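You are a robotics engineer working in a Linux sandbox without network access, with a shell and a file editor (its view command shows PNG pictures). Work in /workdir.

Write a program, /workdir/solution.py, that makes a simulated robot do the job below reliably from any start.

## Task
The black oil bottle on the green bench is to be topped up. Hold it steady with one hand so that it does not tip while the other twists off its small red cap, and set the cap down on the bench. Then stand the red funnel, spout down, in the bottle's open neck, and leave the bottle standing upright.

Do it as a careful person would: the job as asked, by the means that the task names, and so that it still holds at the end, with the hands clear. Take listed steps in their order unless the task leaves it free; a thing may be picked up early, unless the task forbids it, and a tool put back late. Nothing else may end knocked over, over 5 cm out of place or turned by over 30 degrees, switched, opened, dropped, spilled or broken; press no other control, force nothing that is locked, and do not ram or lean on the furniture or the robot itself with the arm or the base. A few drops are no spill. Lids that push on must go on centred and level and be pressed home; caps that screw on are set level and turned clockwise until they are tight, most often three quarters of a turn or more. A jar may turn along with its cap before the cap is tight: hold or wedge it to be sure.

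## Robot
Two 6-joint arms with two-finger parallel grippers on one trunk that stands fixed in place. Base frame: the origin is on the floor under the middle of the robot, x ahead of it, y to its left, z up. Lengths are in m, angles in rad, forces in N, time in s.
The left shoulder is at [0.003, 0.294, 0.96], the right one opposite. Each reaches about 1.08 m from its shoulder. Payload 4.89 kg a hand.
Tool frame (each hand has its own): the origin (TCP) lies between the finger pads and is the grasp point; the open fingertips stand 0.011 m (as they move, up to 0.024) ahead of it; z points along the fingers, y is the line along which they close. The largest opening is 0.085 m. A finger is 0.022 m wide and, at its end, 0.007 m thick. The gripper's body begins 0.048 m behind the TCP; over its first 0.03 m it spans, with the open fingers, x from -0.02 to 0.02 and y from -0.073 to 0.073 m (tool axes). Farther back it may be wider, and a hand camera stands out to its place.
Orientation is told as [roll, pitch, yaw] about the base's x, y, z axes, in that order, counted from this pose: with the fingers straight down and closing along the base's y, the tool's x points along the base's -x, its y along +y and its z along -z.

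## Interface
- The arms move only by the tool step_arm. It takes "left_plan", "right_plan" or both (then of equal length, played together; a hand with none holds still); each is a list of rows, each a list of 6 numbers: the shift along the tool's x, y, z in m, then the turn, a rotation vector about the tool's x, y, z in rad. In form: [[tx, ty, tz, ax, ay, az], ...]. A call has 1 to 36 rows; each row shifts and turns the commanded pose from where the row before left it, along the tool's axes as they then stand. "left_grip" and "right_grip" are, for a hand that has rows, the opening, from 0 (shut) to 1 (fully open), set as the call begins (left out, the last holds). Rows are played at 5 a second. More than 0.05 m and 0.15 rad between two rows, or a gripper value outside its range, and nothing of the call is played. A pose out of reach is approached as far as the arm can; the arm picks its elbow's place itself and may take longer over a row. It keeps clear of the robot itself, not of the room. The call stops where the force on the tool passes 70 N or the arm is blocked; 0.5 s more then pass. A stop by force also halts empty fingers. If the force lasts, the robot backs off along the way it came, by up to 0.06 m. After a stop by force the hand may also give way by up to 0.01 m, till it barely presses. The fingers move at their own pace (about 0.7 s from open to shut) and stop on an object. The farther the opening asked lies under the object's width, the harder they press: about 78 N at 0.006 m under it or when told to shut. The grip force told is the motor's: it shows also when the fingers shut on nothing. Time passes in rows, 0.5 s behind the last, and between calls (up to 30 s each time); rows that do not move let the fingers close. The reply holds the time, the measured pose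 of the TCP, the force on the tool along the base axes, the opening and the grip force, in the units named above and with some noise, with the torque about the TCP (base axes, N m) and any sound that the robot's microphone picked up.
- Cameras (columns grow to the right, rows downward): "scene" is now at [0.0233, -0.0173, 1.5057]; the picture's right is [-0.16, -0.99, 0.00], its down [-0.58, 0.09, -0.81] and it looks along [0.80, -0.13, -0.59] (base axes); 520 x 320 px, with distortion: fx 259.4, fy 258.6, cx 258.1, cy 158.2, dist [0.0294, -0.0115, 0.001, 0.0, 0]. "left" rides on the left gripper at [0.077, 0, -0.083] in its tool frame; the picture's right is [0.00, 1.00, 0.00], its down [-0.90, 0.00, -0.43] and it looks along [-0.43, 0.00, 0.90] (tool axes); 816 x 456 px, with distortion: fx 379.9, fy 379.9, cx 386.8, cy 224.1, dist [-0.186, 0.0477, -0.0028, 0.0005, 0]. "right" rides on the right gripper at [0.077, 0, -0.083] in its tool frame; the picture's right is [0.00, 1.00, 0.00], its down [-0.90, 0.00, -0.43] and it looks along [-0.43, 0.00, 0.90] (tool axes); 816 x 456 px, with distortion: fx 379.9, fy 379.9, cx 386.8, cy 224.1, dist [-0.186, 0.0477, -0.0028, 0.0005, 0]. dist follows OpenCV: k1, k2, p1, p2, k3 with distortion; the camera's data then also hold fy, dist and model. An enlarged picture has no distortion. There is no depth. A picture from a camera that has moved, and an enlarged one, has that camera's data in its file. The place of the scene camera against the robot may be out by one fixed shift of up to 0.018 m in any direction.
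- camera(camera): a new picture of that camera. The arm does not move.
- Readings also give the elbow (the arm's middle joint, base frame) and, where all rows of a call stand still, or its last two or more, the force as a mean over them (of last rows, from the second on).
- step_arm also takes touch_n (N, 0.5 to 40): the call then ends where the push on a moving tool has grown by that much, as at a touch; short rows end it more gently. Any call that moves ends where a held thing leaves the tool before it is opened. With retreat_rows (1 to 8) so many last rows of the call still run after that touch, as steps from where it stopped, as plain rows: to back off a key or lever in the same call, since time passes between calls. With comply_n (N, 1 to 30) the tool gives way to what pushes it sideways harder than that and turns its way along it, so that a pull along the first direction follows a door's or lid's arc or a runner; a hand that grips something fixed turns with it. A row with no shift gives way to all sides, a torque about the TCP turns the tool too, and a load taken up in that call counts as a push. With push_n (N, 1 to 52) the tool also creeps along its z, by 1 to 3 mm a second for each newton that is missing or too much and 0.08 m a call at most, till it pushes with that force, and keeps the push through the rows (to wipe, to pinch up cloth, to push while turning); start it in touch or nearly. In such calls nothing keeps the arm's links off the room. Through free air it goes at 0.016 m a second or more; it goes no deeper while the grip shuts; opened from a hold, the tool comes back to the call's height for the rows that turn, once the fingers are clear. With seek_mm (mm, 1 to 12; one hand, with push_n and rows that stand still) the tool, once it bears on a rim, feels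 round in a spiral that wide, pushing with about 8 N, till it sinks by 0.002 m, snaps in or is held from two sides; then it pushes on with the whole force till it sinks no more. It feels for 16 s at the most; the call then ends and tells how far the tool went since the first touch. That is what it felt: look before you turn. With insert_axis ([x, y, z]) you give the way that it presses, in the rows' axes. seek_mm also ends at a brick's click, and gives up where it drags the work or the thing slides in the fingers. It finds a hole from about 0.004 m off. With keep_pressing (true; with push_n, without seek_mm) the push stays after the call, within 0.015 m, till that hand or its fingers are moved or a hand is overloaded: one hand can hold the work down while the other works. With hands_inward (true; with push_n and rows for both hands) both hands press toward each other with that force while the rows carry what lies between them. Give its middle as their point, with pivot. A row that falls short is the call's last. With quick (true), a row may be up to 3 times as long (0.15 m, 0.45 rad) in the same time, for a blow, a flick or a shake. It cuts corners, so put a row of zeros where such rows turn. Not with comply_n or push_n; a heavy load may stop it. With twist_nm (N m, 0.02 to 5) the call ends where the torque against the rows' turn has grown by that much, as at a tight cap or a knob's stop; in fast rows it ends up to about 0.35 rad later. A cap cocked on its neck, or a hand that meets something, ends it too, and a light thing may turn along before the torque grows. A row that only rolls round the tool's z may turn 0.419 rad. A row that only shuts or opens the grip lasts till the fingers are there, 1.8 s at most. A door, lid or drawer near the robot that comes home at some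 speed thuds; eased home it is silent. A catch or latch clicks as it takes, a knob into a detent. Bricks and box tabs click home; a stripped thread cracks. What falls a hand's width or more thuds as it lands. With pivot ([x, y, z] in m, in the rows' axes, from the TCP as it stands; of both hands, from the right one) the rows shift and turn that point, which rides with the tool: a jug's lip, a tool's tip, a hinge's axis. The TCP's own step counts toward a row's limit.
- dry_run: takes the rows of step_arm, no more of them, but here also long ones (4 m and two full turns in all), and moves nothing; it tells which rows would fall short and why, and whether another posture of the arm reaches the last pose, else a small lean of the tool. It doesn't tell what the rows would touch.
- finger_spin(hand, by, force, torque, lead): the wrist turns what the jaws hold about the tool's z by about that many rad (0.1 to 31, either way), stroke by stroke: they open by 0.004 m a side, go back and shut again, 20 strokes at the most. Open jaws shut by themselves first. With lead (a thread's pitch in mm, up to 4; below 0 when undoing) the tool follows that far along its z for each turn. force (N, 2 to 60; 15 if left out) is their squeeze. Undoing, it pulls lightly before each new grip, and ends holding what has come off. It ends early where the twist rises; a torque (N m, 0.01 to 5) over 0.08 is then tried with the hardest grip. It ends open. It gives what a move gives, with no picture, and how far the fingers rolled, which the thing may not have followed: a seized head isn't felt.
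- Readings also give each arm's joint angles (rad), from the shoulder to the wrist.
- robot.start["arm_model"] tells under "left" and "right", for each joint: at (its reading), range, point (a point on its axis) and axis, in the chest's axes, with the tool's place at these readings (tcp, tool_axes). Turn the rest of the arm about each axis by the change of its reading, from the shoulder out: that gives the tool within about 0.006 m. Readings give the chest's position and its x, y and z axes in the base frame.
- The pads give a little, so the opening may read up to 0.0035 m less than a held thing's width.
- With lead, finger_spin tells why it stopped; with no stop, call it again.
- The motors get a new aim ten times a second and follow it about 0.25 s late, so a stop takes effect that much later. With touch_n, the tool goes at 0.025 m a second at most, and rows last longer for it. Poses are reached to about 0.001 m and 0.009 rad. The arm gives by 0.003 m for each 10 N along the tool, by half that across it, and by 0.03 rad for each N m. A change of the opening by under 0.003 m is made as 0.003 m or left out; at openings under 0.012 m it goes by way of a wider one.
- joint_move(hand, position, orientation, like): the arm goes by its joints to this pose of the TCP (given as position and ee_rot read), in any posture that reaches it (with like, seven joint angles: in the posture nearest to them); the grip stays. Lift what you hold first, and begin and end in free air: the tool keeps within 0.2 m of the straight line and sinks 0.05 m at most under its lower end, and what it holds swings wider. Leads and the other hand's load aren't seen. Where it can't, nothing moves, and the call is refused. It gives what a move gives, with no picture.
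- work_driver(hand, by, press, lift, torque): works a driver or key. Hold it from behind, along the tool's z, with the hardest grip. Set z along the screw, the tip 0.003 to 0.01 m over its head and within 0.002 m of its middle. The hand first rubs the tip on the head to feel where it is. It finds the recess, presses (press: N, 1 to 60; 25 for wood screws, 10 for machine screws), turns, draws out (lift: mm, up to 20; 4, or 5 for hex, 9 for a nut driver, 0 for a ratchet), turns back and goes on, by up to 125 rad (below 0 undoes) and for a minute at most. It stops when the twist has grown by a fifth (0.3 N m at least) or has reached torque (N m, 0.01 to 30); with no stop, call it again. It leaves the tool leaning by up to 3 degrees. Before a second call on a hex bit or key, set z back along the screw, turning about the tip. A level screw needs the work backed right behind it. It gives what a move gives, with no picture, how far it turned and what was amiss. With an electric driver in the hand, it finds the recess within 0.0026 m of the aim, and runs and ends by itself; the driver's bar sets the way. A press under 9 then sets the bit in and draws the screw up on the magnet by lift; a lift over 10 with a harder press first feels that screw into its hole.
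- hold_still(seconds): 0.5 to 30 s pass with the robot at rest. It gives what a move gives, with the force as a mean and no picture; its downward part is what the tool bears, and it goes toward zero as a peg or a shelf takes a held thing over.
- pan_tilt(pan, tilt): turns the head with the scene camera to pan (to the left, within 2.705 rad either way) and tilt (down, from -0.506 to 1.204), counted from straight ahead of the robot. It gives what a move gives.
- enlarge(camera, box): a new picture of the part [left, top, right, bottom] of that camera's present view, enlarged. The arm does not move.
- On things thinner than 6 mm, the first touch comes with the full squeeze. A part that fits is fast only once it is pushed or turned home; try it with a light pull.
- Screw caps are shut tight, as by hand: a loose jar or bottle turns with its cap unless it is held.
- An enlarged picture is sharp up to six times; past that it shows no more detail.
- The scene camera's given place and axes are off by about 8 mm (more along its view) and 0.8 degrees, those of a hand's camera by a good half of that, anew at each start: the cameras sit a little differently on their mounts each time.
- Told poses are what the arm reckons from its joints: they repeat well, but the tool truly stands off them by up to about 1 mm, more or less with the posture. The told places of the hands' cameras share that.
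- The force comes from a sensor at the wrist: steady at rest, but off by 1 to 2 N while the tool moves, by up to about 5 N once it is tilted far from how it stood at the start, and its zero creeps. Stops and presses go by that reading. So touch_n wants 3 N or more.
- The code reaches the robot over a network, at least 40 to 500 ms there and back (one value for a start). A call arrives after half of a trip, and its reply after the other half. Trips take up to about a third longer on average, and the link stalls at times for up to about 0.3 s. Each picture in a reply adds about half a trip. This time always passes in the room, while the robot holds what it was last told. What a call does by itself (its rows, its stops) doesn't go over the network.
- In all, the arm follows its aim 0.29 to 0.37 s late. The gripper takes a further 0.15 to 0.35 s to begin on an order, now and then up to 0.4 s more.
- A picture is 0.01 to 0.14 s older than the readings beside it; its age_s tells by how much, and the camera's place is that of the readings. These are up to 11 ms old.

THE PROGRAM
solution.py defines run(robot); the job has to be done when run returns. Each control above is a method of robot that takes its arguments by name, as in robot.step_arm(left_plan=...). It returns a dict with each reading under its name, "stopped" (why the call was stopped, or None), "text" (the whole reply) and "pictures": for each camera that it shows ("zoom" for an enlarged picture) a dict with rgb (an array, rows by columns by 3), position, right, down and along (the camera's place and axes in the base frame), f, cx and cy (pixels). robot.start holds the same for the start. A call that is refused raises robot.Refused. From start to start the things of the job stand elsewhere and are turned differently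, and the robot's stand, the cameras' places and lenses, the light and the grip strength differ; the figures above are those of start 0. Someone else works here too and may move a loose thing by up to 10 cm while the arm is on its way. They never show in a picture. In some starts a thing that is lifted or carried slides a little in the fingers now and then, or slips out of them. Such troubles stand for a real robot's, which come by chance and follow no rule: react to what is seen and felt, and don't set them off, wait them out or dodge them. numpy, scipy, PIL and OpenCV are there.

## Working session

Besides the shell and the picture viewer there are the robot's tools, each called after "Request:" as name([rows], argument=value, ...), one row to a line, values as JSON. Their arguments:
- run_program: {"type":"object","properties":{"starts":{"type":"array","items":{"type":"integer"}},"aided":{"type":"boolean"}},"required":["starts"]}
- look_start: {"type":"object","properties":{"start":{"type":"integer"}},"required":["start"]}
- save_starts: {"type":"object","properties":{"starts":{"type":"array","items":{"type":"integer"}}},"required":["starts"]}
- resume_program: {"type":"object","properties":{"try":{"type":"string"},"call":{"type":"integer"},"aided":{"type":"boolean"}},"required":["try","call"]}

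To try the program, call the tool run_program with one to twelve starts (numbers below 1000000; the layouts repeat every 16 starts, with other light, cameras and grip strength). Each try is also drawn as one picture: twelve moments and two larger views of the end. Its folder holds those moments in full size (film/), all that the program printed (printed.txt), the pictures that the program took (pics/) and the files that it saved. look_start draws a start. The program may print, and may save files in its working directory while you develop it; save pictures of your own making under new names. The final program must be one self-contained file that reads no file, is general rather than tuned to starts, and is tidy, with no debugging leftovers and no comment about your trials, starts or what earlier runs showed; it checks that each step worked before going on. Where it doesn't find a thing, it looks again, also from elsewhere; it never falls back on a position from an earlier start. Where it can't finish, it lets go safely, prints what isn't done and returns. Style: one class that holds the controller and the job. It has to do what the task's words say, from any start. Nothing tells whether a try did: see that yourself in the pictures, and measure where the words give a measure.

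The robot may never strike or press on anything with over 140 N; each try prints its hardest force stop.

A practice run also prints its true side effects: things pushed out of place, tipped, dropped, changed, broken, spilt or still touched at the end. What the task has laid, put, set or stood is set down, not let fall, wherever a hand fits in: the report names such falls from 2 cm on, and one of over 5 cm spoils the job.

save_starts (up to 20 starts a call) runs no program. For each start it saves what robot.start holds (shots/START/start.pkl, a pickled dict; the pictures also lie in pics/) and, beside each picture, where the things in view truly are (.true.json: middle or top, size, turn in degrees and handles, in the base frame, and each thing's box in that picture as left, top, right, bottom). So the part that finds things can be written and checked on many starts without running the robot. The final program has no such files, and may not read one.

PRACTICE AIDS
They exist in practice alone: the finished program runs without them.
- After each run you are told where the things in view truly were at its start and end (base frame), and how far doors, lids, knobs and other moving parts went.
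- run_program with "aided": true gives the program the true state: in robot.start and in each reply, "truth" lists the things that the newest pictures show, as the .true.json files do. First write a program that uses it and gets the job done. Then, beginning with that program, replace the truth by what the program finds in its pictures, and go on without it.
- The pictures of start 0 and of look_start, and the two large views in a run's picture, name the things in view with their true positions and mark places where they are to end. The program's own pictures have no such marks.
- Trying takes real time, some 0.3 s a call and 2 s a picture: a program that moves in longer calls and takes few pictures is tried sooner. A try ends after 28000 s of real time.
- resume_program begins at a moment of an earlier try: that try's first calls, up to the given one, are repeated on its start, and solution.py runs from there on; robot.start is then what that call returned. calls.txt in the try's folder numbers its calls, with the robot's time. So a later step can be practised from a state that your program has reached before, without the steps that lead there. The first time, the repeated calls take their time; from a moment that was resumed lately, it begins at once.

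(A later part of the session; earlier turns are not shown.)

```bash
cd /workdir && md5sum dev/main.py dev/main_v6.py && sed -n 1,420p dev/main.py
```

```text
a8ed4251232c0c91ee4962e4e3202c4b  dev/main.py
a8ed4251232c0c91ee4962e4e3202c4b  dev/main_v6.py
"""Open the oil bottle and stand the funnel in its neck.

The right hand holds the bottle while the left one twists the cap off and sets it down.
The right hand then takes the funnel by its spout, turns it over and lowers it into the neck.
Things are located by fitting their outlines to the pictures of the two hand cameras.
"""
import itertools
import warnings
from types import SimpleNamespace

import cv2
import numpy as np
from scipy.optimize import minimize
from scipy.spatial.transform import Rotation

HANDS = ("left", "right")
OTHER = {"left": "right", "right": "left"}
UP = np.array([0.0, 0.0, 1.0])
FINGERS_DOWN = np.diag([-1.0, 1.0, -1.0])
BENCH = 0.85
TURNING_HEIGHT = BENCH + 0.17
BENCH_X = np.arange(0.5, 1.3, 0.005)
BENCH_Y = np.arange(-0.7, 0.8, 0.005)

# The left arm; the right one is its mirror image.
ARM_BASE = np.array([0.06, 0.42, 0.96])
UPPER_ARM, FOREARM, WRIST_OFFSET, WRIST_LINK, TOOL_LENGTH = 0.425, 0.392, 0.134, 0.1, 0.242
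FULL_STRETCH, EASY_STRETCH = 0.808, 0.79
FULL_BEND, EASY_BEND, ROLL_LIMIT = (0.15, 2.55), (0.3, 2.28), 3.03
OPEN = 0.085
CAMERA_PLACE = np.array([0.077, 0.0, -0.083])
CAMERA_TILT = 0.445
# Palm, body, camera and wrist as boxes (lowest and highest corner) in the tool frame.
HAND_BOXES = np.array([
    [[-0.020, -0.040, -0.080], [0.020, 0.040, -0.048]],
    [[-0.040, -0.050, -0.190], [0.040, 0.050, -0.078]],
    [[0.040, -0.022, -0.115], [0.097, 0.022, -0.074]],
    [[-0.055, -0.055, -0.300], [0.055, 0.055, -0.190]]])
# Edges of a finger pad (start, end, brighter side), with y counted from the pad's face.
PAD_EDGES = np.array([
    [[11.0, 1.4, -24.0], [11.0, 1.4, 6.0], [0, 1, 0]],
    [[11.0, 6.7, -24.0], [11.0, 6.7, 1.0], [0, -1, 0]],
    [[11.0, 0.0, -24.0], [11.0, 0.0, 6.0], [-1, 0, 0]],
    [[-10.8, 0.0, -20.0], [-10.8, 0.0, 6.0], [-1, 0, 0]],
    [[-9.0, 0.0, -26.4], [9.0, 0.0, -26.4], [0, 0, 1]],
    [[-6.0, 0.0, 10.9], [6.0, 0.0, 10.9], [0, 0, 1]]]) / 1000

BOTTLE_WIDTH, NECK_TOP = 0.056, 0.223
CAP_WIDTH, CAP_HEIGHT, CAP_SEAT = 0.039, 0.0225, 0.203
FUNNEL_HEIGHT, FUNNEL_RADIUS, FUNNEL_SEAT = 0.125, 0.08, 0.067
SPOUT_GRIP, SPOUT_WIDTH, WALL_WIDTH = 0.089, 0.018, 0.004


def distance(a, b):
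    return float(np.linalg.norm(np.subtract(a, b)))


def rotation(vector):
    return cv2.Rodrigues(np.asarray(vector, float))[0]


def rotation_vector(R):
    return Rotation.from_matrix(R).as_rotvec()


def yaw(angle):
    return rotation(angle * UP)


def wrap(angle):
    return (angle + np.pi) % (2 * np.pi) - np.pi


def ramp(x, zero, one):
    return np.clip((x - zero) / (one - zero), 0, 1)


def aim(heading, dip, roll=0.0):
    """Tool axes that point to heading and dip below level; at roll 0 the camera is on top."""
    z = np.array([np.cos(heading) * np.cos(dip), np.sin(heading) * np.cos(dip), -np.sin(dip)])
    y = np.array([np.sin(heading), -np.cos(heading), 0.0])
    return np.column_stack([np.cross(y, z), y, z]) @ yaw(roll)


def frame(p, R):
    return SimpleNamespace(p=np.asarray(p, float), R=R)


def compose(outer, inner):
    return frame(outer.p + outer.R @ inner.p, outer.R @ inner.R)


def inverse(pose):
    return frame(-pose.R.T @ pose.p, pose.R.T)


def raised(pose, height):
    return frame(pose.p + height * UP, pose.R)


def drawn_back(pose, length):
    return frame(pose.p - length * pose.R[:, 2], pose.R)


def beside(insertion):
    """Where the funnel waits to be looked at: above the bench, to the right of the neck."""
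    return frame(insertion.p + [0.0, -0.08, 0.04], insertion.R)


def between(start, end, step, turn):
    """Evenly spaced poses that lead from start (left out) to end."""
    swing = rotation_vector(start.R.T @ end.R)
    count = int(np.ceil(max(distance(start.p, end.p) / step, np.linalg.norm(swing) / turn, 1)))
    return [frame(start.p + (end.p - start.p) * part, start.R @ rotation(swing * part))
            for part in np.arange(1, count + 1) / count]


def solve_arm(hand, pose, posture):
    """Joint angles, stretch and first wrist joint; posture -1 has the wrist flipped over."""
    mirror = np.diag([1.0, 1.0 if hand == "left" else -1.0, 1.0])
    x, _, z = (mirror @ pose.R).T
    wrist = mirror @ pose.p - TOOL_LENGTH * z - ARM_BASE
    offset = min(WRIST_OFFSET / np.hypot(*wrist[:2]), 1.0)
    swing = np.arctan2(wrist[1], wrist[0]) + np.arcsin(offset)
    outward = np.array([np.cos(swing), np.sin(swing), 0.0])
    normal = np.array([-outward[1], outward[0], 0.0])
    link = posture * np.cross(z, normal)
    bend = np.arctan2(posture * np.linalg.norm(link), -z @ normal)
    link /= np.linalg.norm(link) + 1e-12
    wrist -= WRIST_LINK * link
    stretch = np.hypot(wrist @ outward, wrist[2])
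    cosine = (stretch ** 2 - UPPER_ARM ** 2 - FOREARM ** 2) / (2 * UPPER_ARM * FOREARM)
    elbow = np.arccos(np.clip(cosine, -1, 1))
    shoulder = (np.arctan2(wrist @ outward, wrist[2])
                - np.arctan2(FOREARM * np.sin(elbow), UPPER_ARM + FOREARM * np.cos(elbow)))
    pitch = 1.8 + wrap(shoulder + elbow + np.pi / 2 - np.arctan2(link @ outward, link[2]) - 1.8)
    roll = np.arctan2(np.cross(link, x) @ z, -link @ x)
    return SimpleNamespace(joints=[-swing, shoulder, 0.0, elbow, pitch, bend, roll],
                           stretch=stretch, wrist=mirror @ (wrist + ARM_BASE))


def finger_boxes(gap):
    """Pads and their linkages as boxes in the tool frame."""
    half, ahead = gap / 2, 0.013 * np.sqrt(max(1 - gap / OPEN, 0))
    boxes = np.array([[[-0.012, half, -0.030], [0.012, half + 0.014, 0.012 + ahead]],
                      [[-0.020, half - 0.005, -0.075], [0.020, half + 0.032, ahead - 0.026]]])
    return np.concatenate([boxes, np.sort(boxes * [1, -1, 1], axis=1)])


def lowest(boxes, pose):
    return pose.p[2] + (boxes * pose.R[2]).min(axis=1).sum(axis=1).min()


def box_points(box, pose, count=2):
    grid = np.meshgrid(*np.linspace(*box, count).T)
    return np.reshape(grid, (3, -1)).T @ pose.R.T + pose.p


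def section(height, half_length, half_width=None, corner=None):
    """A level circle, or a rectangle with rounded corners."""
    half_width = half_width or half_length
    corner = corner or half_width
    angles = (np.arange(24) + 0.5) * np.pi / 12
    outward = np.column_stack([np.cos(angles), np.sin(angles)])
    flat = corner * outward + np.sign(outward) * [half_length - corner, half_width - corner]
    return np.column_stack([flat, np.full(len(flat), height)])


def loft(colour, *sections):
    """A shape: a list of convex pieces, each with its colour, that join the sections."""
    return [(colour, np.vstack([section(*low), section(*high)]))
            for low, high in zip(sections, sections[1:])]


def placed(shape, pose):
    return [(colour, points @ pose.R.T + pose.p) for colour, points in shape]


def surface(pieces):
    """Points spread over the sides of lofted pieces."""
    points = []
    for _, piece in pieces:
        low, high = np.split(piece, 2)
        rings = np.linspace(low, high, 2 + int(distance(low[0], high[0]) / 0.02))
        points.append(np.linspace(rings, np.roll(rings, 1, axis=1), 4)[:3].reshape(-1, 3))
    return np.unique(np.round(np.vstack(points) / 0.005), axis=0) * 0.005


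BODY = loft("black", (0.001, 0.0565, 0.0265, 0.018), (0.136, 0.0565, 0.0265, 0.018),
            (0.155, 0.0555, 0.025, 0.0165), (0.17, 0.042, 0.022, 0.02), (0.185, 0.027, 0.021),
            (0.196, 0.0155))
SHUT_BOTTLE = BODY + loft("red", (CAP_SEAT, CAP_WIDTH / 2), (CAP_SEAT + CAP_HEIGHT, CAP_WIDTH / 2))
OPEN_BOTTLE = BODY + loft("black", (0.196, 0.0165), (NECK_TOP, 0.0165))
CAP = loft("red", (0.0, CAP_WIDTH / 2), (CAP_HEIGHT, CAP_WIDTH / 2))
FUNNEL = loft("red", (0.0, 0.0575), (0.004, 0.0575), (0.072, 0.008), (FUNNEL_HEIGHT, 0.0062))
BOTTLE_POINTS = surface(OPEN_BOTTLE)


def standing(x, y, heading=0.0):
    return frame([x, y, BENCH], yaw(heading))


def lying(x, y, heading):
    """The funnel resting on its rim and the tip of its spout, which points to heading."""
    R = aim(heading, 0.39)
    return frame(np.array([x, y, BENCH + 0.04]) - 0.035 * R[:, 2], R)


def seated(bottle, sink=0.0, nod=0.0, lean=0.0):
    """The funnel sitting in the bottle's neck."""
    neck = frame(bottle.p + (NECK_TOP - sink) * UP, FINGERS_DOWN @ rotation([nod, lean, 0.0]))
    return drawn_back(neck, FUNNEL_SEAT)


def project(view, points):
    local = (points - view.origin) @ view.axes.T
    pixels = view.focal * local[..., :2] / np.maximum(local[..., 2:], 0.01) + view.centre
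    return np.clip(pixels, -4000, 4000)


def sample(image, pixels):
    pixels = pixels.astype(np.float32)
    return cv2.remap(image, pixels[..., 0], pixels[..., 1], cv2.INTER_LINEAR)


def fill(mask, pixels, value):
    cv2.fillConvexPoly(mask, cv2.convexHull((pixels * 16).astype(np.int32)), value, cv2.LINE_8, 4)


def blank(view, points):
    """Take the outline of the points, and a little more, out of what the view shows."""
    if ((points - view.origin) @ view.axes[2]).min() > 0.01:
        pixels = np.vstack([project(view, points) + nudge
                            for nudge in itertools.product((-3, 3), repeat=2)])
        for image in (view.seen, *view.evidence.values()):
            fill(image, pixels, 0)


def outlines(view, pieces, margin=0):
    """For each colour, the pixels that the pieces cover within a window of the view."""
    pixels = [project(view, points) for _, points in pieces]
    corners, size = np.vstack(pixels), view.seen.shape[::-1]
    low = np.clip(corners.min(0) - margin, 0, size).astype(int)
    high = np.clip(corners.max(0) + margin + 2, 0, size).astype(int)
    masks = {}
    if (high > low).all():
        for (colour, _), outline in zip(pieces, pixels):
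            mask = masks.setdefault(colour, np.zeros((high - low)[::-1], np.uint8))
            fill(mask, outline - low, 1)
    return masks, np.s_[low[1]:high[1], low[0]:high[0]]


def support(view, pieces):
    """Sum of the evidence for the pieces' colours inside their outlines."""
    masks, window = outlines(view, pieces)
    return sum(cv2.mean(view.evidence[colour][window], mask)[0] * cv2.countNonZero(mask)
               for colour, mask in masks.items())


def coverage(views, pieces):
    """Share of the right colour inside the outlines, and its share just outside them."""
    hits, areas = np.zeros(2), np.zeros(2)
    for view in views:
        masks, window = outlines(view, pieces, margin=10)
        for colour, mask in masks.items():
            rim = cv2.dilate(mask, np.ones((15, 15))) - cv2.dilate(mask, np.ones((5, 5)))
            zones = np.array([mask, rim]) * view.seen[window]
            hits += (zones * view.colours[colour][window]).sum(axis=(1, 2))
            areas += zones.sum(axis=(1, 2))
    return hits / areas if areas.min() > 150 else np.zeros(2)


def climb(score, start, steps):
    """The parameters near start at which score is highest."""
    best = np.array(start, float)
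    simplex = np.vstack([np.zeros(len(best)), np.eye(len(best))]) - 0.25
    for scale in np.outer([1.0, 0.3], steps):
        found = minimize(lambda u: -score(best + u * scale), simplex[0], method="Nelder-Mead",
                         options={"initial_simplex": simplex, "xatol": 0.05, "fatol": np.inf})
        best = best + found.x * scale
    return best


def fit(views, shape, pose_of, starts, steps):
    """The pose, among those that pose_of(*parameters) gives, whose outline matches best.

    Each view counts by its distance, so that a close one does not drown out a far one.
    """
    middle = np.vstack([points for _, points in placed(shape, pose_of(*starts[0]))]).mean(axis=0)

    def score(parameters):
        pieces = placed(shape, pose_of(*parameters))
        return sum(distance(view.origin, middle) * support(view, pieces) for view in views)

    pose = pose_of(*max((climb(score, start, steps) for start in starts), key=score))
    pose.cover, outside = coverage(views, placed(shape, pose))
    pose.contrast = pose.cover - outside
    return pose


def clearest(fits, least):
    """The fit within the bench area whose contrast is highest and above least, or None."""
    fits = [pose for pose in fits if pose.contrast > least
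            and BENCH_X[0] < pose.p[0] < BENCH_X[-1] and BENCH_Y[0] < pose.p[1] < BENCH_Y[-1]]
    return max(fits, key=lambda pose: pose.contrast, default=None)


def likely_places(views, probes, count):
    """Places on the bench above which the views show the probes' colours at their heights."""
    x, y = np.meshgrid(BENCH_X, BENCH_Y, indexing="ij")
    merit = sum(sample(cv2.blur(view.evidence[colour], (9, 9)),
                       project(view, np.dstack([x, y, np.full_like(x, BENCH + height)])))
                for view in views for colour, height in probes)
    merit = cv2.blur(merit, (3, 3))
    for _ in range(count):
        best = np.unravel_index(merit.argmax(), merit.shape)
        if merit[best] <= 0:
            return
        yield x[best], y[best]
        merit[np.hypot(x - x[best], y - y[best]) < 0.07] = 0


class OilBottleJob:
    """Controller and job. A step that can't be done raises RuntimeError."""

    def __init__(self, robot):
        self.robot = robot
        self.state = robot.start
        self.mount = {hand: np.zeros(3) for hand in HANDS}
        self.load = dict.fromkeys(HANDS)
        self.bottle_shape = SHUT_BOTTLE
        self.bottle = self.funnel = self.cap = None
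        self.measured_foot = self.room = None
        self.undone = []

    # ---- The job ----

    def run(self):
        steps = [(self.prepare, "find the bottle and the funnel"),
                 (self.hold_bottle, "hold the bottle"),
                 (self.twist_cap_off, "twist the cap off"),
                 (self.set_cap_down, "set the cap down"),
                 (self.seat_funnel, "stand the funnel in the neck")]
        for index, (step, _) in enumerate(steps):
            try:
                step()
            except (RuntimeError, self.robot.Refused) as reason:
                self.let_go()
                self.undone.append(f"{', '.join(name for _, name in steps[index:])} ({reason})")
                break
        if self.undone:
            print(f"Not done: {'; '.join(self.undone)}.")
        else:
            print("Done: the cap is on the bench and the funnel stands in the upright bottle.")

    def prepare(self):
        self.travel("left", self.lookout("left"))
        self.set_posture("right", -1)
        for hand in HANDS:
            self.calibrate(hand, [self.robot.start["pictures"][hand], self.picture(hand)])
        self.survey()

    def hold_bottle(self):
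        """Get the bottle into the right hand, standing where both arms can work on it."""
        self.set_posture("right", -1)
        self.measured_foot = None
        for _ in range(8):
            grip, shift = self.plan_bottle()
            hand = grip.hand
            if self.close_in(grip, lambda: self.track_bottle(self.look(*HANDS)), self.bottle):
                held = self.squeeze_bottle(hand)
                if held and shift is not None:
                    held = self.carry_bottle(hand, shift)
                    self.set_gap(hand, BOTTLE_WIDTH + 0.012)
                    held = held and grip.steadies and self.squeeze_bottle(hand)
                if held:
                    return
            self.withdraw(hand)
            self.survey()
        raise RuntimeError("the bottle could not be gripped")

    def carry_bottle(self, hand, shift):
        """Lift the bottle just off the bench, shift and turn it, and stand it down again."""
        start, grip = self.pose(hand), compose(inverse(self.bottle), self.pose(hand))
        path = [compose(pose, grip) for pose in self.bottle_path(shift)]
        carried = (self.move(hand, raised(start, 0.008), step=0.004)
                   and self.follow(hand, [raised(pose, 0.008) for pose in path]))
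        here = self.pose(hand)
        self.move(hand, raised(here, start.p[2] - here.p[2] - 0.004), step=0.003, touch_n=6)
        self.bottle = compose(frame([*here.p[:2], start.p[2]], here.R), inverse(grip))
        return carried

    def twist_cap_off(self):
        R = aim(np.arctan2(*(self.bottle.p - ARM_BASE)[1::-1]), np.pi / 2, np.pi)
        top = (CAP_SEAT + CAP_HEIGHT - 0.001) * UP
        for torque in (2.0, 2.5, 3.0, 4.0, 5.0):
            if not self.holds("right", BOTTLE_WIDTH):
                raise RuntimeError("the hold on the bottle was lost")
            self.travel("left", frame(self.bottle.p + top + 0.042 * UP, R))
            for _ in range(2):
                if not self.centre_on_cap():
                    if self.measured_foot is None:
                        raise RuntimeError("the cap is not to be seen on the bottle")
                    self.bottle_shape = OPEN_BOTTLE
                    return
                self.move("left", frame(self.bottle.p + top, R), step=0.008, touch_n=8)
            self.call("finger_spin", hand="left", by=-7.5, force=40, torque=torque, lead=-3)
            if self.holds("left", CAP_WIDTH) and self.lift_cap():
                self.bottle_shape = OPEN_BOTTLE
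                return
            self.set_gap("left", OPEN)
            self.move("left", frame(self.bottle.p + top + 0.042 * UP, self.pose("left").R))
        raise RuntimeError("the cap did not come off")

    def lift_cap(self):
        here = self.pose("left")
        if self.move("left", raised(here, 0.035), step=0.007, touch_n=10) and self.laden("left"):
            self.load["left"] = SimpleNamespace(
                shape=CAP, pose=frame([0, 0, CAP_HEIGHT], FINGERS_DOWN),
                rest=frame([*here.p[:2], BENCH + CAP_HEIGHT], here.R))
```

```bash
cd /workdir && sed -n 420,800p dev/main.py
```

```text
                rest=frame([*here.p[:2], BENCH + CAP_HEIGHT], here.R))
        return self.load["left"] is not None

    def set_cap_down(self):
        """Set the cap down; if it slips out on the way, pick it up and set it down anew."""
        for _ in range(4):
            placed_well = self.load["left"] and self.put_down("left")
            self.withdraw("right")
            if placed_well and self.track_cap():
                return
            self.cap = self.search(self.find_cap)
            grip = self.cap and self.plan_cap_grip()
            if not grip:
                break
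            if self.close_in(grip, self.track_cap, self.cap) and self.grasp(grip, CAP):
                self.cap = None
                self.lift_cap()
            if not self.load["left"]:
                self.withdraw("left")
        if not (self.load["left"] and self.put_down("left")):
            self.undone.append("set the cap down (it slipped out and could not be taken again)")

    def seat_funnel(self):
        self.survey()
        for _ in range(8):
            self.set_posture("right", -1 if self.funnel.R[2, 2] > 0.5 else 1)
            grip = self.plan_spout_grip()
            goal = grip and self.plan_insertion(self.bottle, inverse(grip.pose))
            if not grip:
                self.swing_funnel()
            elif not goal:
                self.hold_bottle()
            elif self.take_funnel(grip):
                backdrop = self.watch_neck(goal)
                if not (self.turn_over(goal) and self.insert_funnel(goal, backdrop)):
                    self.put_down("right")
            self.withdraw("right")
            self.survey()
            if self.funnel.p[2] > BENCH + NECK_TOP:
                return
        raise RuntimeError("the funnel does not stand in the neck")

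    def take_funnel(self, grip):
        if self.close_in(grip, self.track_funnel, self.funnel) and self.grasp(grip, FUNNEL):
            self.funnel = None
        return self.funnel is None

    def swing_funnel(self):
        """Pinch the rim of a lying funnel and lay it crosswise in front of the right arm."""
        rim = frame([0.055, 0.0, 0.005], rotation([0.0, -0.63, 0.0]) @ yaw(-np.pi / 2))
        if self.funnel.R[2, 2] > 0.5 or not self.can_grip("right", compose(self.funnel, rim),
                                                          self.obstacles(without=FUNNEL)):
            raise RuntimeError("the funnel is out of reach")
        if self.take_funnel(SimpleNamespace(hand="right", pose=rim, width=WALL_WIDTH)):
            self.load["right"].rest = compose(lying(0.75, -0.35, 1.4), rim)
            self.move("right", raised(self.pose("right"), 0.04), step=0.01)
            self.put_down("right")

    def turn_over(self, goal):
        """Lift the funnel and turn its spout down, low over open bench near the bottle."""
        here, load = self.pose("right"), self.load["right"]
        load.rest = frame(np.maximum(here.p, [0.0, self.bottle.p[1] - 0.35, 0.0]), here.R)
        spot = load.rest = self.plan_put_down("right")
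        turned = self.rolled("right", raised(spot, TURNING_HEIGHT - spot.p[2]),
                             0.85 * self.roll("right", goal))
        return (self.move("right", raised(here, 0.065), step=0.015)
                and self.travel("right", turned, step=0.03))

    def insert_funnel(self, goal, backdrop):
        """Lower the spout into the neck and let go; False if the funnel is still in hand."""
        load, stop = self.load["right"], beside(goal)
        for _ in range(8):
            if not (self.travel("right", stop, step=0.03) and self.track_insertion(backdrop)):
                return False
            goal = self.plan_insertion(self.bottle, load.pose, goal)
            if goal is None:
                return False
            stop = raised(goal, 0.04)
            if distance(stop.p, self.pose("right").p) > 0.005:
                continue
            self.move("right", raised(goal, 0.035))
            self.move("right", goal, step=0.004, touch_n=4)
            if self.track_insertion(backdrop) and self.spout_is_in_neck():
                for gap in (0.021, 0.027, 0.035, 0.045, 0.055, 0.065, 0.075, OPEN):
                    self.set_gap("right", gap)
                self.load["right"], self.funnel = None, seated(self.bottle)
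                return True
            self.measured_foot = None
            self.move("right", stop, step=0.01)
        return False

    def spout_is_in_neck(self):
        funnel = compose(self.pose("right"), self.load["right"].pose)
        tip = drawn_back(funnel, -FUNNEL_HEIGHT).p - self.bottle.p
        return np.hypot(*tip[:2]) < 0.01 and tip[2] < NECK_TOP - 0.005

    def let_go(self):
        """Set down what is held and take both hands away, as far as that can be done."""
        for hand in HANDS:
            try:
                if self.load[hand]:
                    self.put_down(hand)
                self.withdraw(hand)
            except (RuntimeError, self.robot.Refused) as reason:
                print(f"The {hand} hand could not be cleared ({reason}).")

    # ---- Handling ----

    def close_in(self, grip, track, thing):
        """Approach a grip in stages, looking at each; False if the thing has been moved."""
        for back, allowed in ((0.13, 0.02), (0.065, 0.014), (0.0, 0.013)):
            go = self.travel if back > 0.1 else self.move
            if not go(grip.hand, drawn_back(compose(thing, grip.pose), back), step=0.03):
                return False
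            before, thing = thing, track()
            if thing is None or distance(thing.p, before.p) > allowed:
                return False
        return self.move(grip.hand, compose(thing, grip.pose), step=0.005)

    def squeeze_bottle(self, hand):
        self.set_gap(hand, BOTTLE_WIDTH + 0.005)
        self.set_gap(hand, BOTTLE_WIDTH - 0.009)
        return self.holds(hand, BOTTLE_WIDTH)

    def holds(self, hand, width):
        return abs(self.gap(hand) - width) < 0.007 and self.state[hand + "_grasp_force"] > 5

    def laden(self, hand):
        return 0.002 < self.gap(hand) and self.state[hand + "_grasp_force"] > 5

    def grasp(self, grip, shape):
        """Shut the hand on the cap or the funnel, and note what it then carries."""
        self.set_gap(grip.hand, grip.width + 0.012)
        self.set_gap(grip.hand, 0.0)
        held = self.laden(grip.hand) and self.gap(grip.hand) < grip.width + 0.006
        if held:
            self.load[grip.hand] = SimpleNamespace(shape=shape, pose=inverse(grip.pose),
                                                   rest=self.pose(grip.hand))
        return held

    def put_down(self, hand):
        """Set the load on a free part of the bench; False if it left the hand before."""
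        load = self.load[hand]
        if self.laden(hand):
            spot = self.plan_put_down(hand)
            stops = [raised(spot, 0.045)]
            if (self.pose(hand).R @ spot.R.T)[2, 2] < 0.8:
                stops.insert(0, self.rolled(hand, raised(spot, TURNING_HEIGHT - spot.p[2]),
                                            0.85 * self.roll(hand, self.pose(hand))))
            if all(self.travel(hand, stop, step=0.03) for stop in stops):
                self.move(hand, raised(spot, -0.02), step=0.004, touch_n=4)
            elif self.laden(hand):
                raise RuntimeError("the way to the bench is blocked")
        landed = self.laden(hand)
        if landed and load.shape is CAP:
            self.cap = standing(*self.pose(hand).p[:2])
        elif landed:
            self.funnel = compose(self.pose(hand), load.pose)
        self.load[hand] = None
        self.set_gap(hand, self.gap(hand) + 0.008)
        self.withdraw(hand)
        return landed

    def withdraw(self, hand):
        """Open the hand and draw it back from what it is near."""
        if self.gap(hand) < OPEN - 0.003:
            self.set_gap(hand, OPEN)
        here = self.pose(hand)
        back = here.R[:, 2] * [1, 1, here.R[2, 2] < 0]
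        if self.clearance(hand, here, self.obstacles()) < 0.06:
            self.move(hand, frame(here.p - 0.11 * back, here.R), step=0.02)

    # ---- Planning ----

    def lookout(self, hand, offset=(0.0, 0.0, 0.0)):
        """A pose from which the hand's camera overlooks the bench."""
        side = 1 if hand == "left" else -1
        place = (np.array([0.45, 0.25, 1.4]) + offset) * [1, side, 1]
        return self.camera_pose(hand, place, -0.1 * side, 0.75 if self.posture(hand) > 0 else 0.92)

    def camera_pose(self, hand, place, heading, dip):
        if self.posture(hand) > 0:
            R = aim(heading, dip + CAMERA_TILT, np.pi)
        else:
            R = aim(heading, dip - CAMERA_TILT)
        return frame(place - R @ CAMERA_PLACE, R)

    def watch_neck(self, insertion):
        """Aim the left camera at the neck from the side; tell which pixels are red already."""
        across = np.arctan2(insertion.R[1, 2], insertion.R[0, 2]) - np.pi / 2
        target = self.bottle.p + [0.0, -0.03, 0.3]
        for turn, dip in itertools.product((0.0, 0.2, 0.4, 0.6, 0.8), (0.6, 0.45)):
            place = target - 0.32 * aim(across + turn, dip)[:, 2]
            pose = self.camera_pose("left", place, across + turn, dip)
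            path = self.reaches("left", pose) and self.find_way("left", pose)
            if path and self.follow("left", path):
                red = self.view("left").colours["red"] > 0.3
                return cv2.dilate(red.astype(np.uint8), np.ones((5, 5))) > 0
        raise RuntimeError("the neck can't be watched")

    @staticmethod
    def bottle_grips():
        """Grips on the body, in the bottle's frame; skewed ones turn it into line as they shut."""
        kinds = [("right", 0.0, 0.0, 0.02, 0.1)]
        kinds += [("left", dip, np.pi, 0.03, 0.118) for dip in (0.7, 0.5, 0.9)]
        kinds += [("right", dip, 0.0, 0.035, 0.115) for dip in (0.3, 0.55)]
        for skew, kind, end in itertools.product((0.0, -0.33, 0.33), kinds, (0.0, np.pi)):
            hand, dip, roll, short, height = kind
            pose = frame(yaw(end) @ [-short, 0.0, height], aim(end + skew, dip, roll))
            yield SimpleNamespace(hand=hand, pose=pose, skew=skew, steadies=dip == skew == 0)

    def bottle_path(self, shift, step=0.015):
        """The bottle's poses along a shift (x, y, turn)."""
        count = int(np.ceil(max(np.hypot(*shift[:2]) / step, abs(shift[2]) / (5 * step), 1)))
        return [frame(self.bottle.p + [x, y, 0.0], yaw(turn) @ self.bottle.R)
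                for x, y, turn in np.linspace(np.zeros(3), shift, count + 1)[1:]]

    def plan_bottle(self):
        """A grip, and the least shift (None if none is needed) that makes the job possible."""
        funnel = surface(placed(FUNNEL, self.funnel))
        grips = [grip for grip in self.bottle_grips()
                 if self.can_grip(grip.hand, compose(self.bottle, grip.pose), funnel)]
        holds = [grip for grip in self.bottle_grips() if grip.steadies]
        for grip in grips:
            if grip.steadies and self.workable(self.bottle, grip, funnel, FULL_STRETCH - 0.005):
                return grip, None
        for stretch, room in ((EASY_STRETCH, 0.065), (FULL_STRETCH - 0.009, 0.05)):
            for grip, shift in itertools.product(grips, self.bottle_shifts(stretch, room)):
                path = self.bottle_path(shift, step=0.05)
                end = compose(path[-1], grip.pose)
                bottle = frame(path[-1].p, yaw(grip.skew) @ path[-1].R)
                if (self.room_around(bottle) > room and self.reaches(grip.hand, end, stretch)
                        and any(self.workable(bottle, hold, funnel, stretch)
                                for hold in ([grip] if grip.steadies else holds))
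                        and self.can_grip(grip.hand, end, funnel)
                        and self.can_carry(grip, path, funnel)):
                    return grip, shift
        raise RuntimeError("the bottle can't be brought to where both hands reach it")

    def bottle_shifts(self, stretch, room):
        """Shifts to bare places where the left hand reaches the cap, the smallest first."""
        offsets = [(x, y) for x in np.arange(-30, 15) * 0.01 for y in np.arange(-15, 20) * 0.02
                   if self.room_at(self.bottle.p + [x, y, 0.0]) > room
                   and self.cap_in_reach(self.bottle.p + [x, y, 0.0], stretch)]
        return sorted(((x, y, turn) for x, y in offsets for turn in np.arange(-12, 13) * 0.22),
                      key=lambda shift: np.hypot(*shift[:2]) + 0.06 * abs(shift[2]))

    def cap_in_reach(self, foot, stretch):
        above = frame(foot + (CAP_SEAT + CAP_HEIGHT + 0.04) * UP, FINGERS_DOWN)
        return solve_arm("left", above, 1).stretch < stretch

    def workable(self, bottle, hold, funnel, stretch):
        """Whether a bottle standing so can be held, opened and given the funnel."""
        return (self.cap_in_reach(bottle.p, stretch)
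                and distance(bottle.p, self.funnel.p) > 0.17
                and self.can_grip("right", compose(bottle, hold.pose), funnel, stretch)
                and self.plan_insertion(bottle, inverse(self.spout_grip()),
                                        stretch=stretch, margin=0.016) is not None)

    def can_grip(self, hand, pose, obstacles, stretch=FULL_STRETCH):
        """Whether the open hand can come to the pose along its fingers."""
        return all(self.reaches(hand, drawn_back(pose, back), stretch)
                   and self.clearance(hand, drawn_back(pose, back), obstacles) > 0.018
                   for back in (0.0, 0.065, 0.13))

    def can_carry(self, grip, path, funnel):
        poses = [compose(bottle, grip.pose) for bottle in path]
        return (min(map(self.room_around, path)) > min(0.045, self.room_around(self.bottle) - 0.005)
                and self.passable(grip.hand, [compose(self.bottle, grip.pose)] + poses)
                and all(self.clearance(grip.hand, pose, funnel) > 0.018 for pose in poses))

    def plan_cap_grip(self):
        obstacles = self.obstacles(without=CAP)
        for dip, heading in itertools.product((np.pi / 2, 1.2, 0.9), np.arange(16) * np.pi / 8):
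            grip = frame((0.026 + 0.003 * np.cos(dip)) * UP, aim(heading, dip, np.pi))
            if self.can_grip("left", compose(self.cap, grip), obstacles):
                return SimpleNamespace(hand="left", pose=grip, width=CAP_WIDTH)
        return None

    @staticmethod
    def spout_grip(heading=0.0, dip=0.1, ahead=0.008):
        """A grip on the spout, in the funnel's frame, with the camera on the tip's side."""
        R = aim(heading, dip)
        return frame(SPOUT_GRIP * UP - ahead * R[:, 2], R)

    def plan_spout_grip(self):
        """The most comfortable grip on the spout, or None if the hand can't get at it."""
        obstacles, options = self.obstacles(without=FUNNEL), []
        for heading, dip, ahead in itertools.product(np.arange(48) * np.pi / 24,
                                                     (0.1, -0.1, -0.3), (0.008, 0.012)):
            grip = self.spout_grip(heading, dip, ahead)
            pose = compose(self.funnel, grip)
            fingers = np.concatenate([finger_boxes(OPEN), finger_boxes(SPOUT_WIDTH)])
            if lowest(fingers, pose) > BENCH + 0.002 and self.can_grip("right", pose, obstacles):
                bend = solve_arm("right", pose, self.posture("right")).joints[5]
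                room = min(self.clearance("right", pose, obstacles), 0.1)
                cost = abs(abs(bend) - np.pi / 2) - 15 * room - 10 * dip + 50 * ahead
                options.append((cost, grip))
        _, grip = min(options, key=lambda option: option[0], default=(None, None))
        return grip and SimpleNamespace(hand="right", pose=grip, width=SPOUT_WIDTH)

    def plan_insertion(self, bottle, in_hand, former=None, stretch=FULL_STRETCH, margin=0.006):
        """The tool pose that has the funnel's tip in the neck, or None if there is none."""
        axis = in_hand.R[:, 2]
        tip = in_hand.p + FUNNEL_HEIGHT * axis
        depth = min(tip[0] - 0.015, 0.03)
        if depth < 0.007:
            return None
        body = BOTTLE_POINTS @ bottle.R.T + bottle.p
        upright = np.arctan2(axis[2], axis[0])
        best, least = None, np.inf
        headings = np.arange(-3, 16) * 0.1
        for heading, (lean, twist) in itertools.product(headings, (
                (0.0, 0.0), (0.0, 0.06), (0.0, -0.06), (0.0, 0.12), (0.0, -0.12), (0.12, 0.12),
                (0.12, -0.12))):
            R = aim(heading, upright + lean, np.pi + twist)
            cost = np.hypot(lean, twist)
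            if former is not None:
                change = np.linalg.norm(rotation_vector(former.R.T @ R))
                cost += 0.5 * change if change < 0.6 else np.inf
            pose = frame(bottle.p + (NECK_TOP - depth) * UP - R @ tip, R)
            if cost < least and all(self.reaches("right", stop, stretch) for stop in (
                    pose, raised(pose, 0.04), beside(pose), drawn_back(pose, 0.11))):
                room = self.clearance("right", pose, body, HAND_BOXES)
                cost += 10 * max(0.025 - room, 0)
                if room > margin and cost < least:
                    best, least = pose, cost
        return best

    def plan_put_down(self, hand):
        """A tool pose, near to where the load was taken, that rests it on open bench."""
        rest, obstacles = self.load[hand].rest, self.obstacles()
        places = [rest.p + [x, y, 0.0]
                  for x, y in itertools.product(np.arange(-15, 16) * 0.02, repeat=2)]
        if hand == "left" and self.pose("right").p[2] < BENCH + 0.3:
            places = [place for place in places if place[1] > self.bottle.p[1] + 0.1]
        places.sort(key=lambda place: distance(place, rest.p) - 3 * min(self.room_at(place), 0.11))
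        for place, turn in itertools.product(places, (0.0, -0.3, 0.3)):
            spot = frame(place, yaw(turn) @ rest.R)
            if self.room_at(place) > 0.06 and all(
                    self.reaches(hand, stop) and self.clearance(hand, stop, obstacles) > 0.05
                    for stop in (spot, raised(spot, TURNING_HEIGHT - place[2]))):
                return spot
        raise RuntimeError("there is no free place on the bench")

    def reaches(self, hand, pose, stretch=FULL_STRETCH, bends=EASY_BEND):
        arm = solve_arm(hand, pose, self.posture(hand))
        pitch, bend, roll = arm.joints[4:]
        return (0.25 < arm.stretch < stretch and -1.1 < pitch < 4.7 and abs(roll) < ROLL_LIMIT
                and bends[0] < abs(bend) < bends[1] and arm.wrist[2] > BENCH + 0.1)

    def passable(self, hand, poses):
        """Whether the arm can run through the poses without its wrist having to jump."""
        joints = [solve_arm(hand, pose, self.posture(hand)).joints for pose in poses]
        return (all(self.reaches(hand, pose, FULL_STRETCH + 0.005, FULL_BEND) for pose in poses[1:])
                and np.abs(np.diff(joints, axis=0)).max() < 1.0)

    def obstacles(self, without=None):
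        things = [(self.bottle_shape, self.bottle), (CAP, self.cap), (FUNNEL, self.funnel)]
        points = [surface(placed(shape, pose)) for shape, pose in things
                  if pose is not None and shape is not without]
        return np.vstack(points or [np.zeros(3)])

    def clearance(self, hand, pose, points, boxes=None):
        """Distance of the hand (open, unless boxes are given) and its wrist from the points."""
        if boxes is None:
            boxes = np.concatenate([HAND_BOXES, finger_boxes(OPEN)])
        local = ((points - pose.p) @ pose.R)[:, None]
        outside = np.maximum(np.maximum(boxes[:, 0] - local, local - boxes[:, 1]), 0)
        wrist = solve_arm(hand, pose, self.posture(hand)).wrist
        return min(np.sqrt((outside ** 2).sum(2).min()),
                   np.linalg.norm(points - wrist, axis=1).min() - 0.075,
                   np.inf if lowest(HAND_BOXES, pose) > BENCH + 0.015 else 0.0)

    def room_at(self, point):
        """Radius of the bare bench around a point."""
        row, column = np.searchsorted(BENCH_X, point[0]), np.searchsorted(BENCH_Y, point[1])
        room = self.room[min(row, len(BENCH_X) - 1), min(column, len(BENCH_Y) - 1)]
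        if self.funnel is not None:
            room = min(room, distance(self.funnel.p[:2], point[:2]) - FUNNEL_RADIUS)
        return room
```

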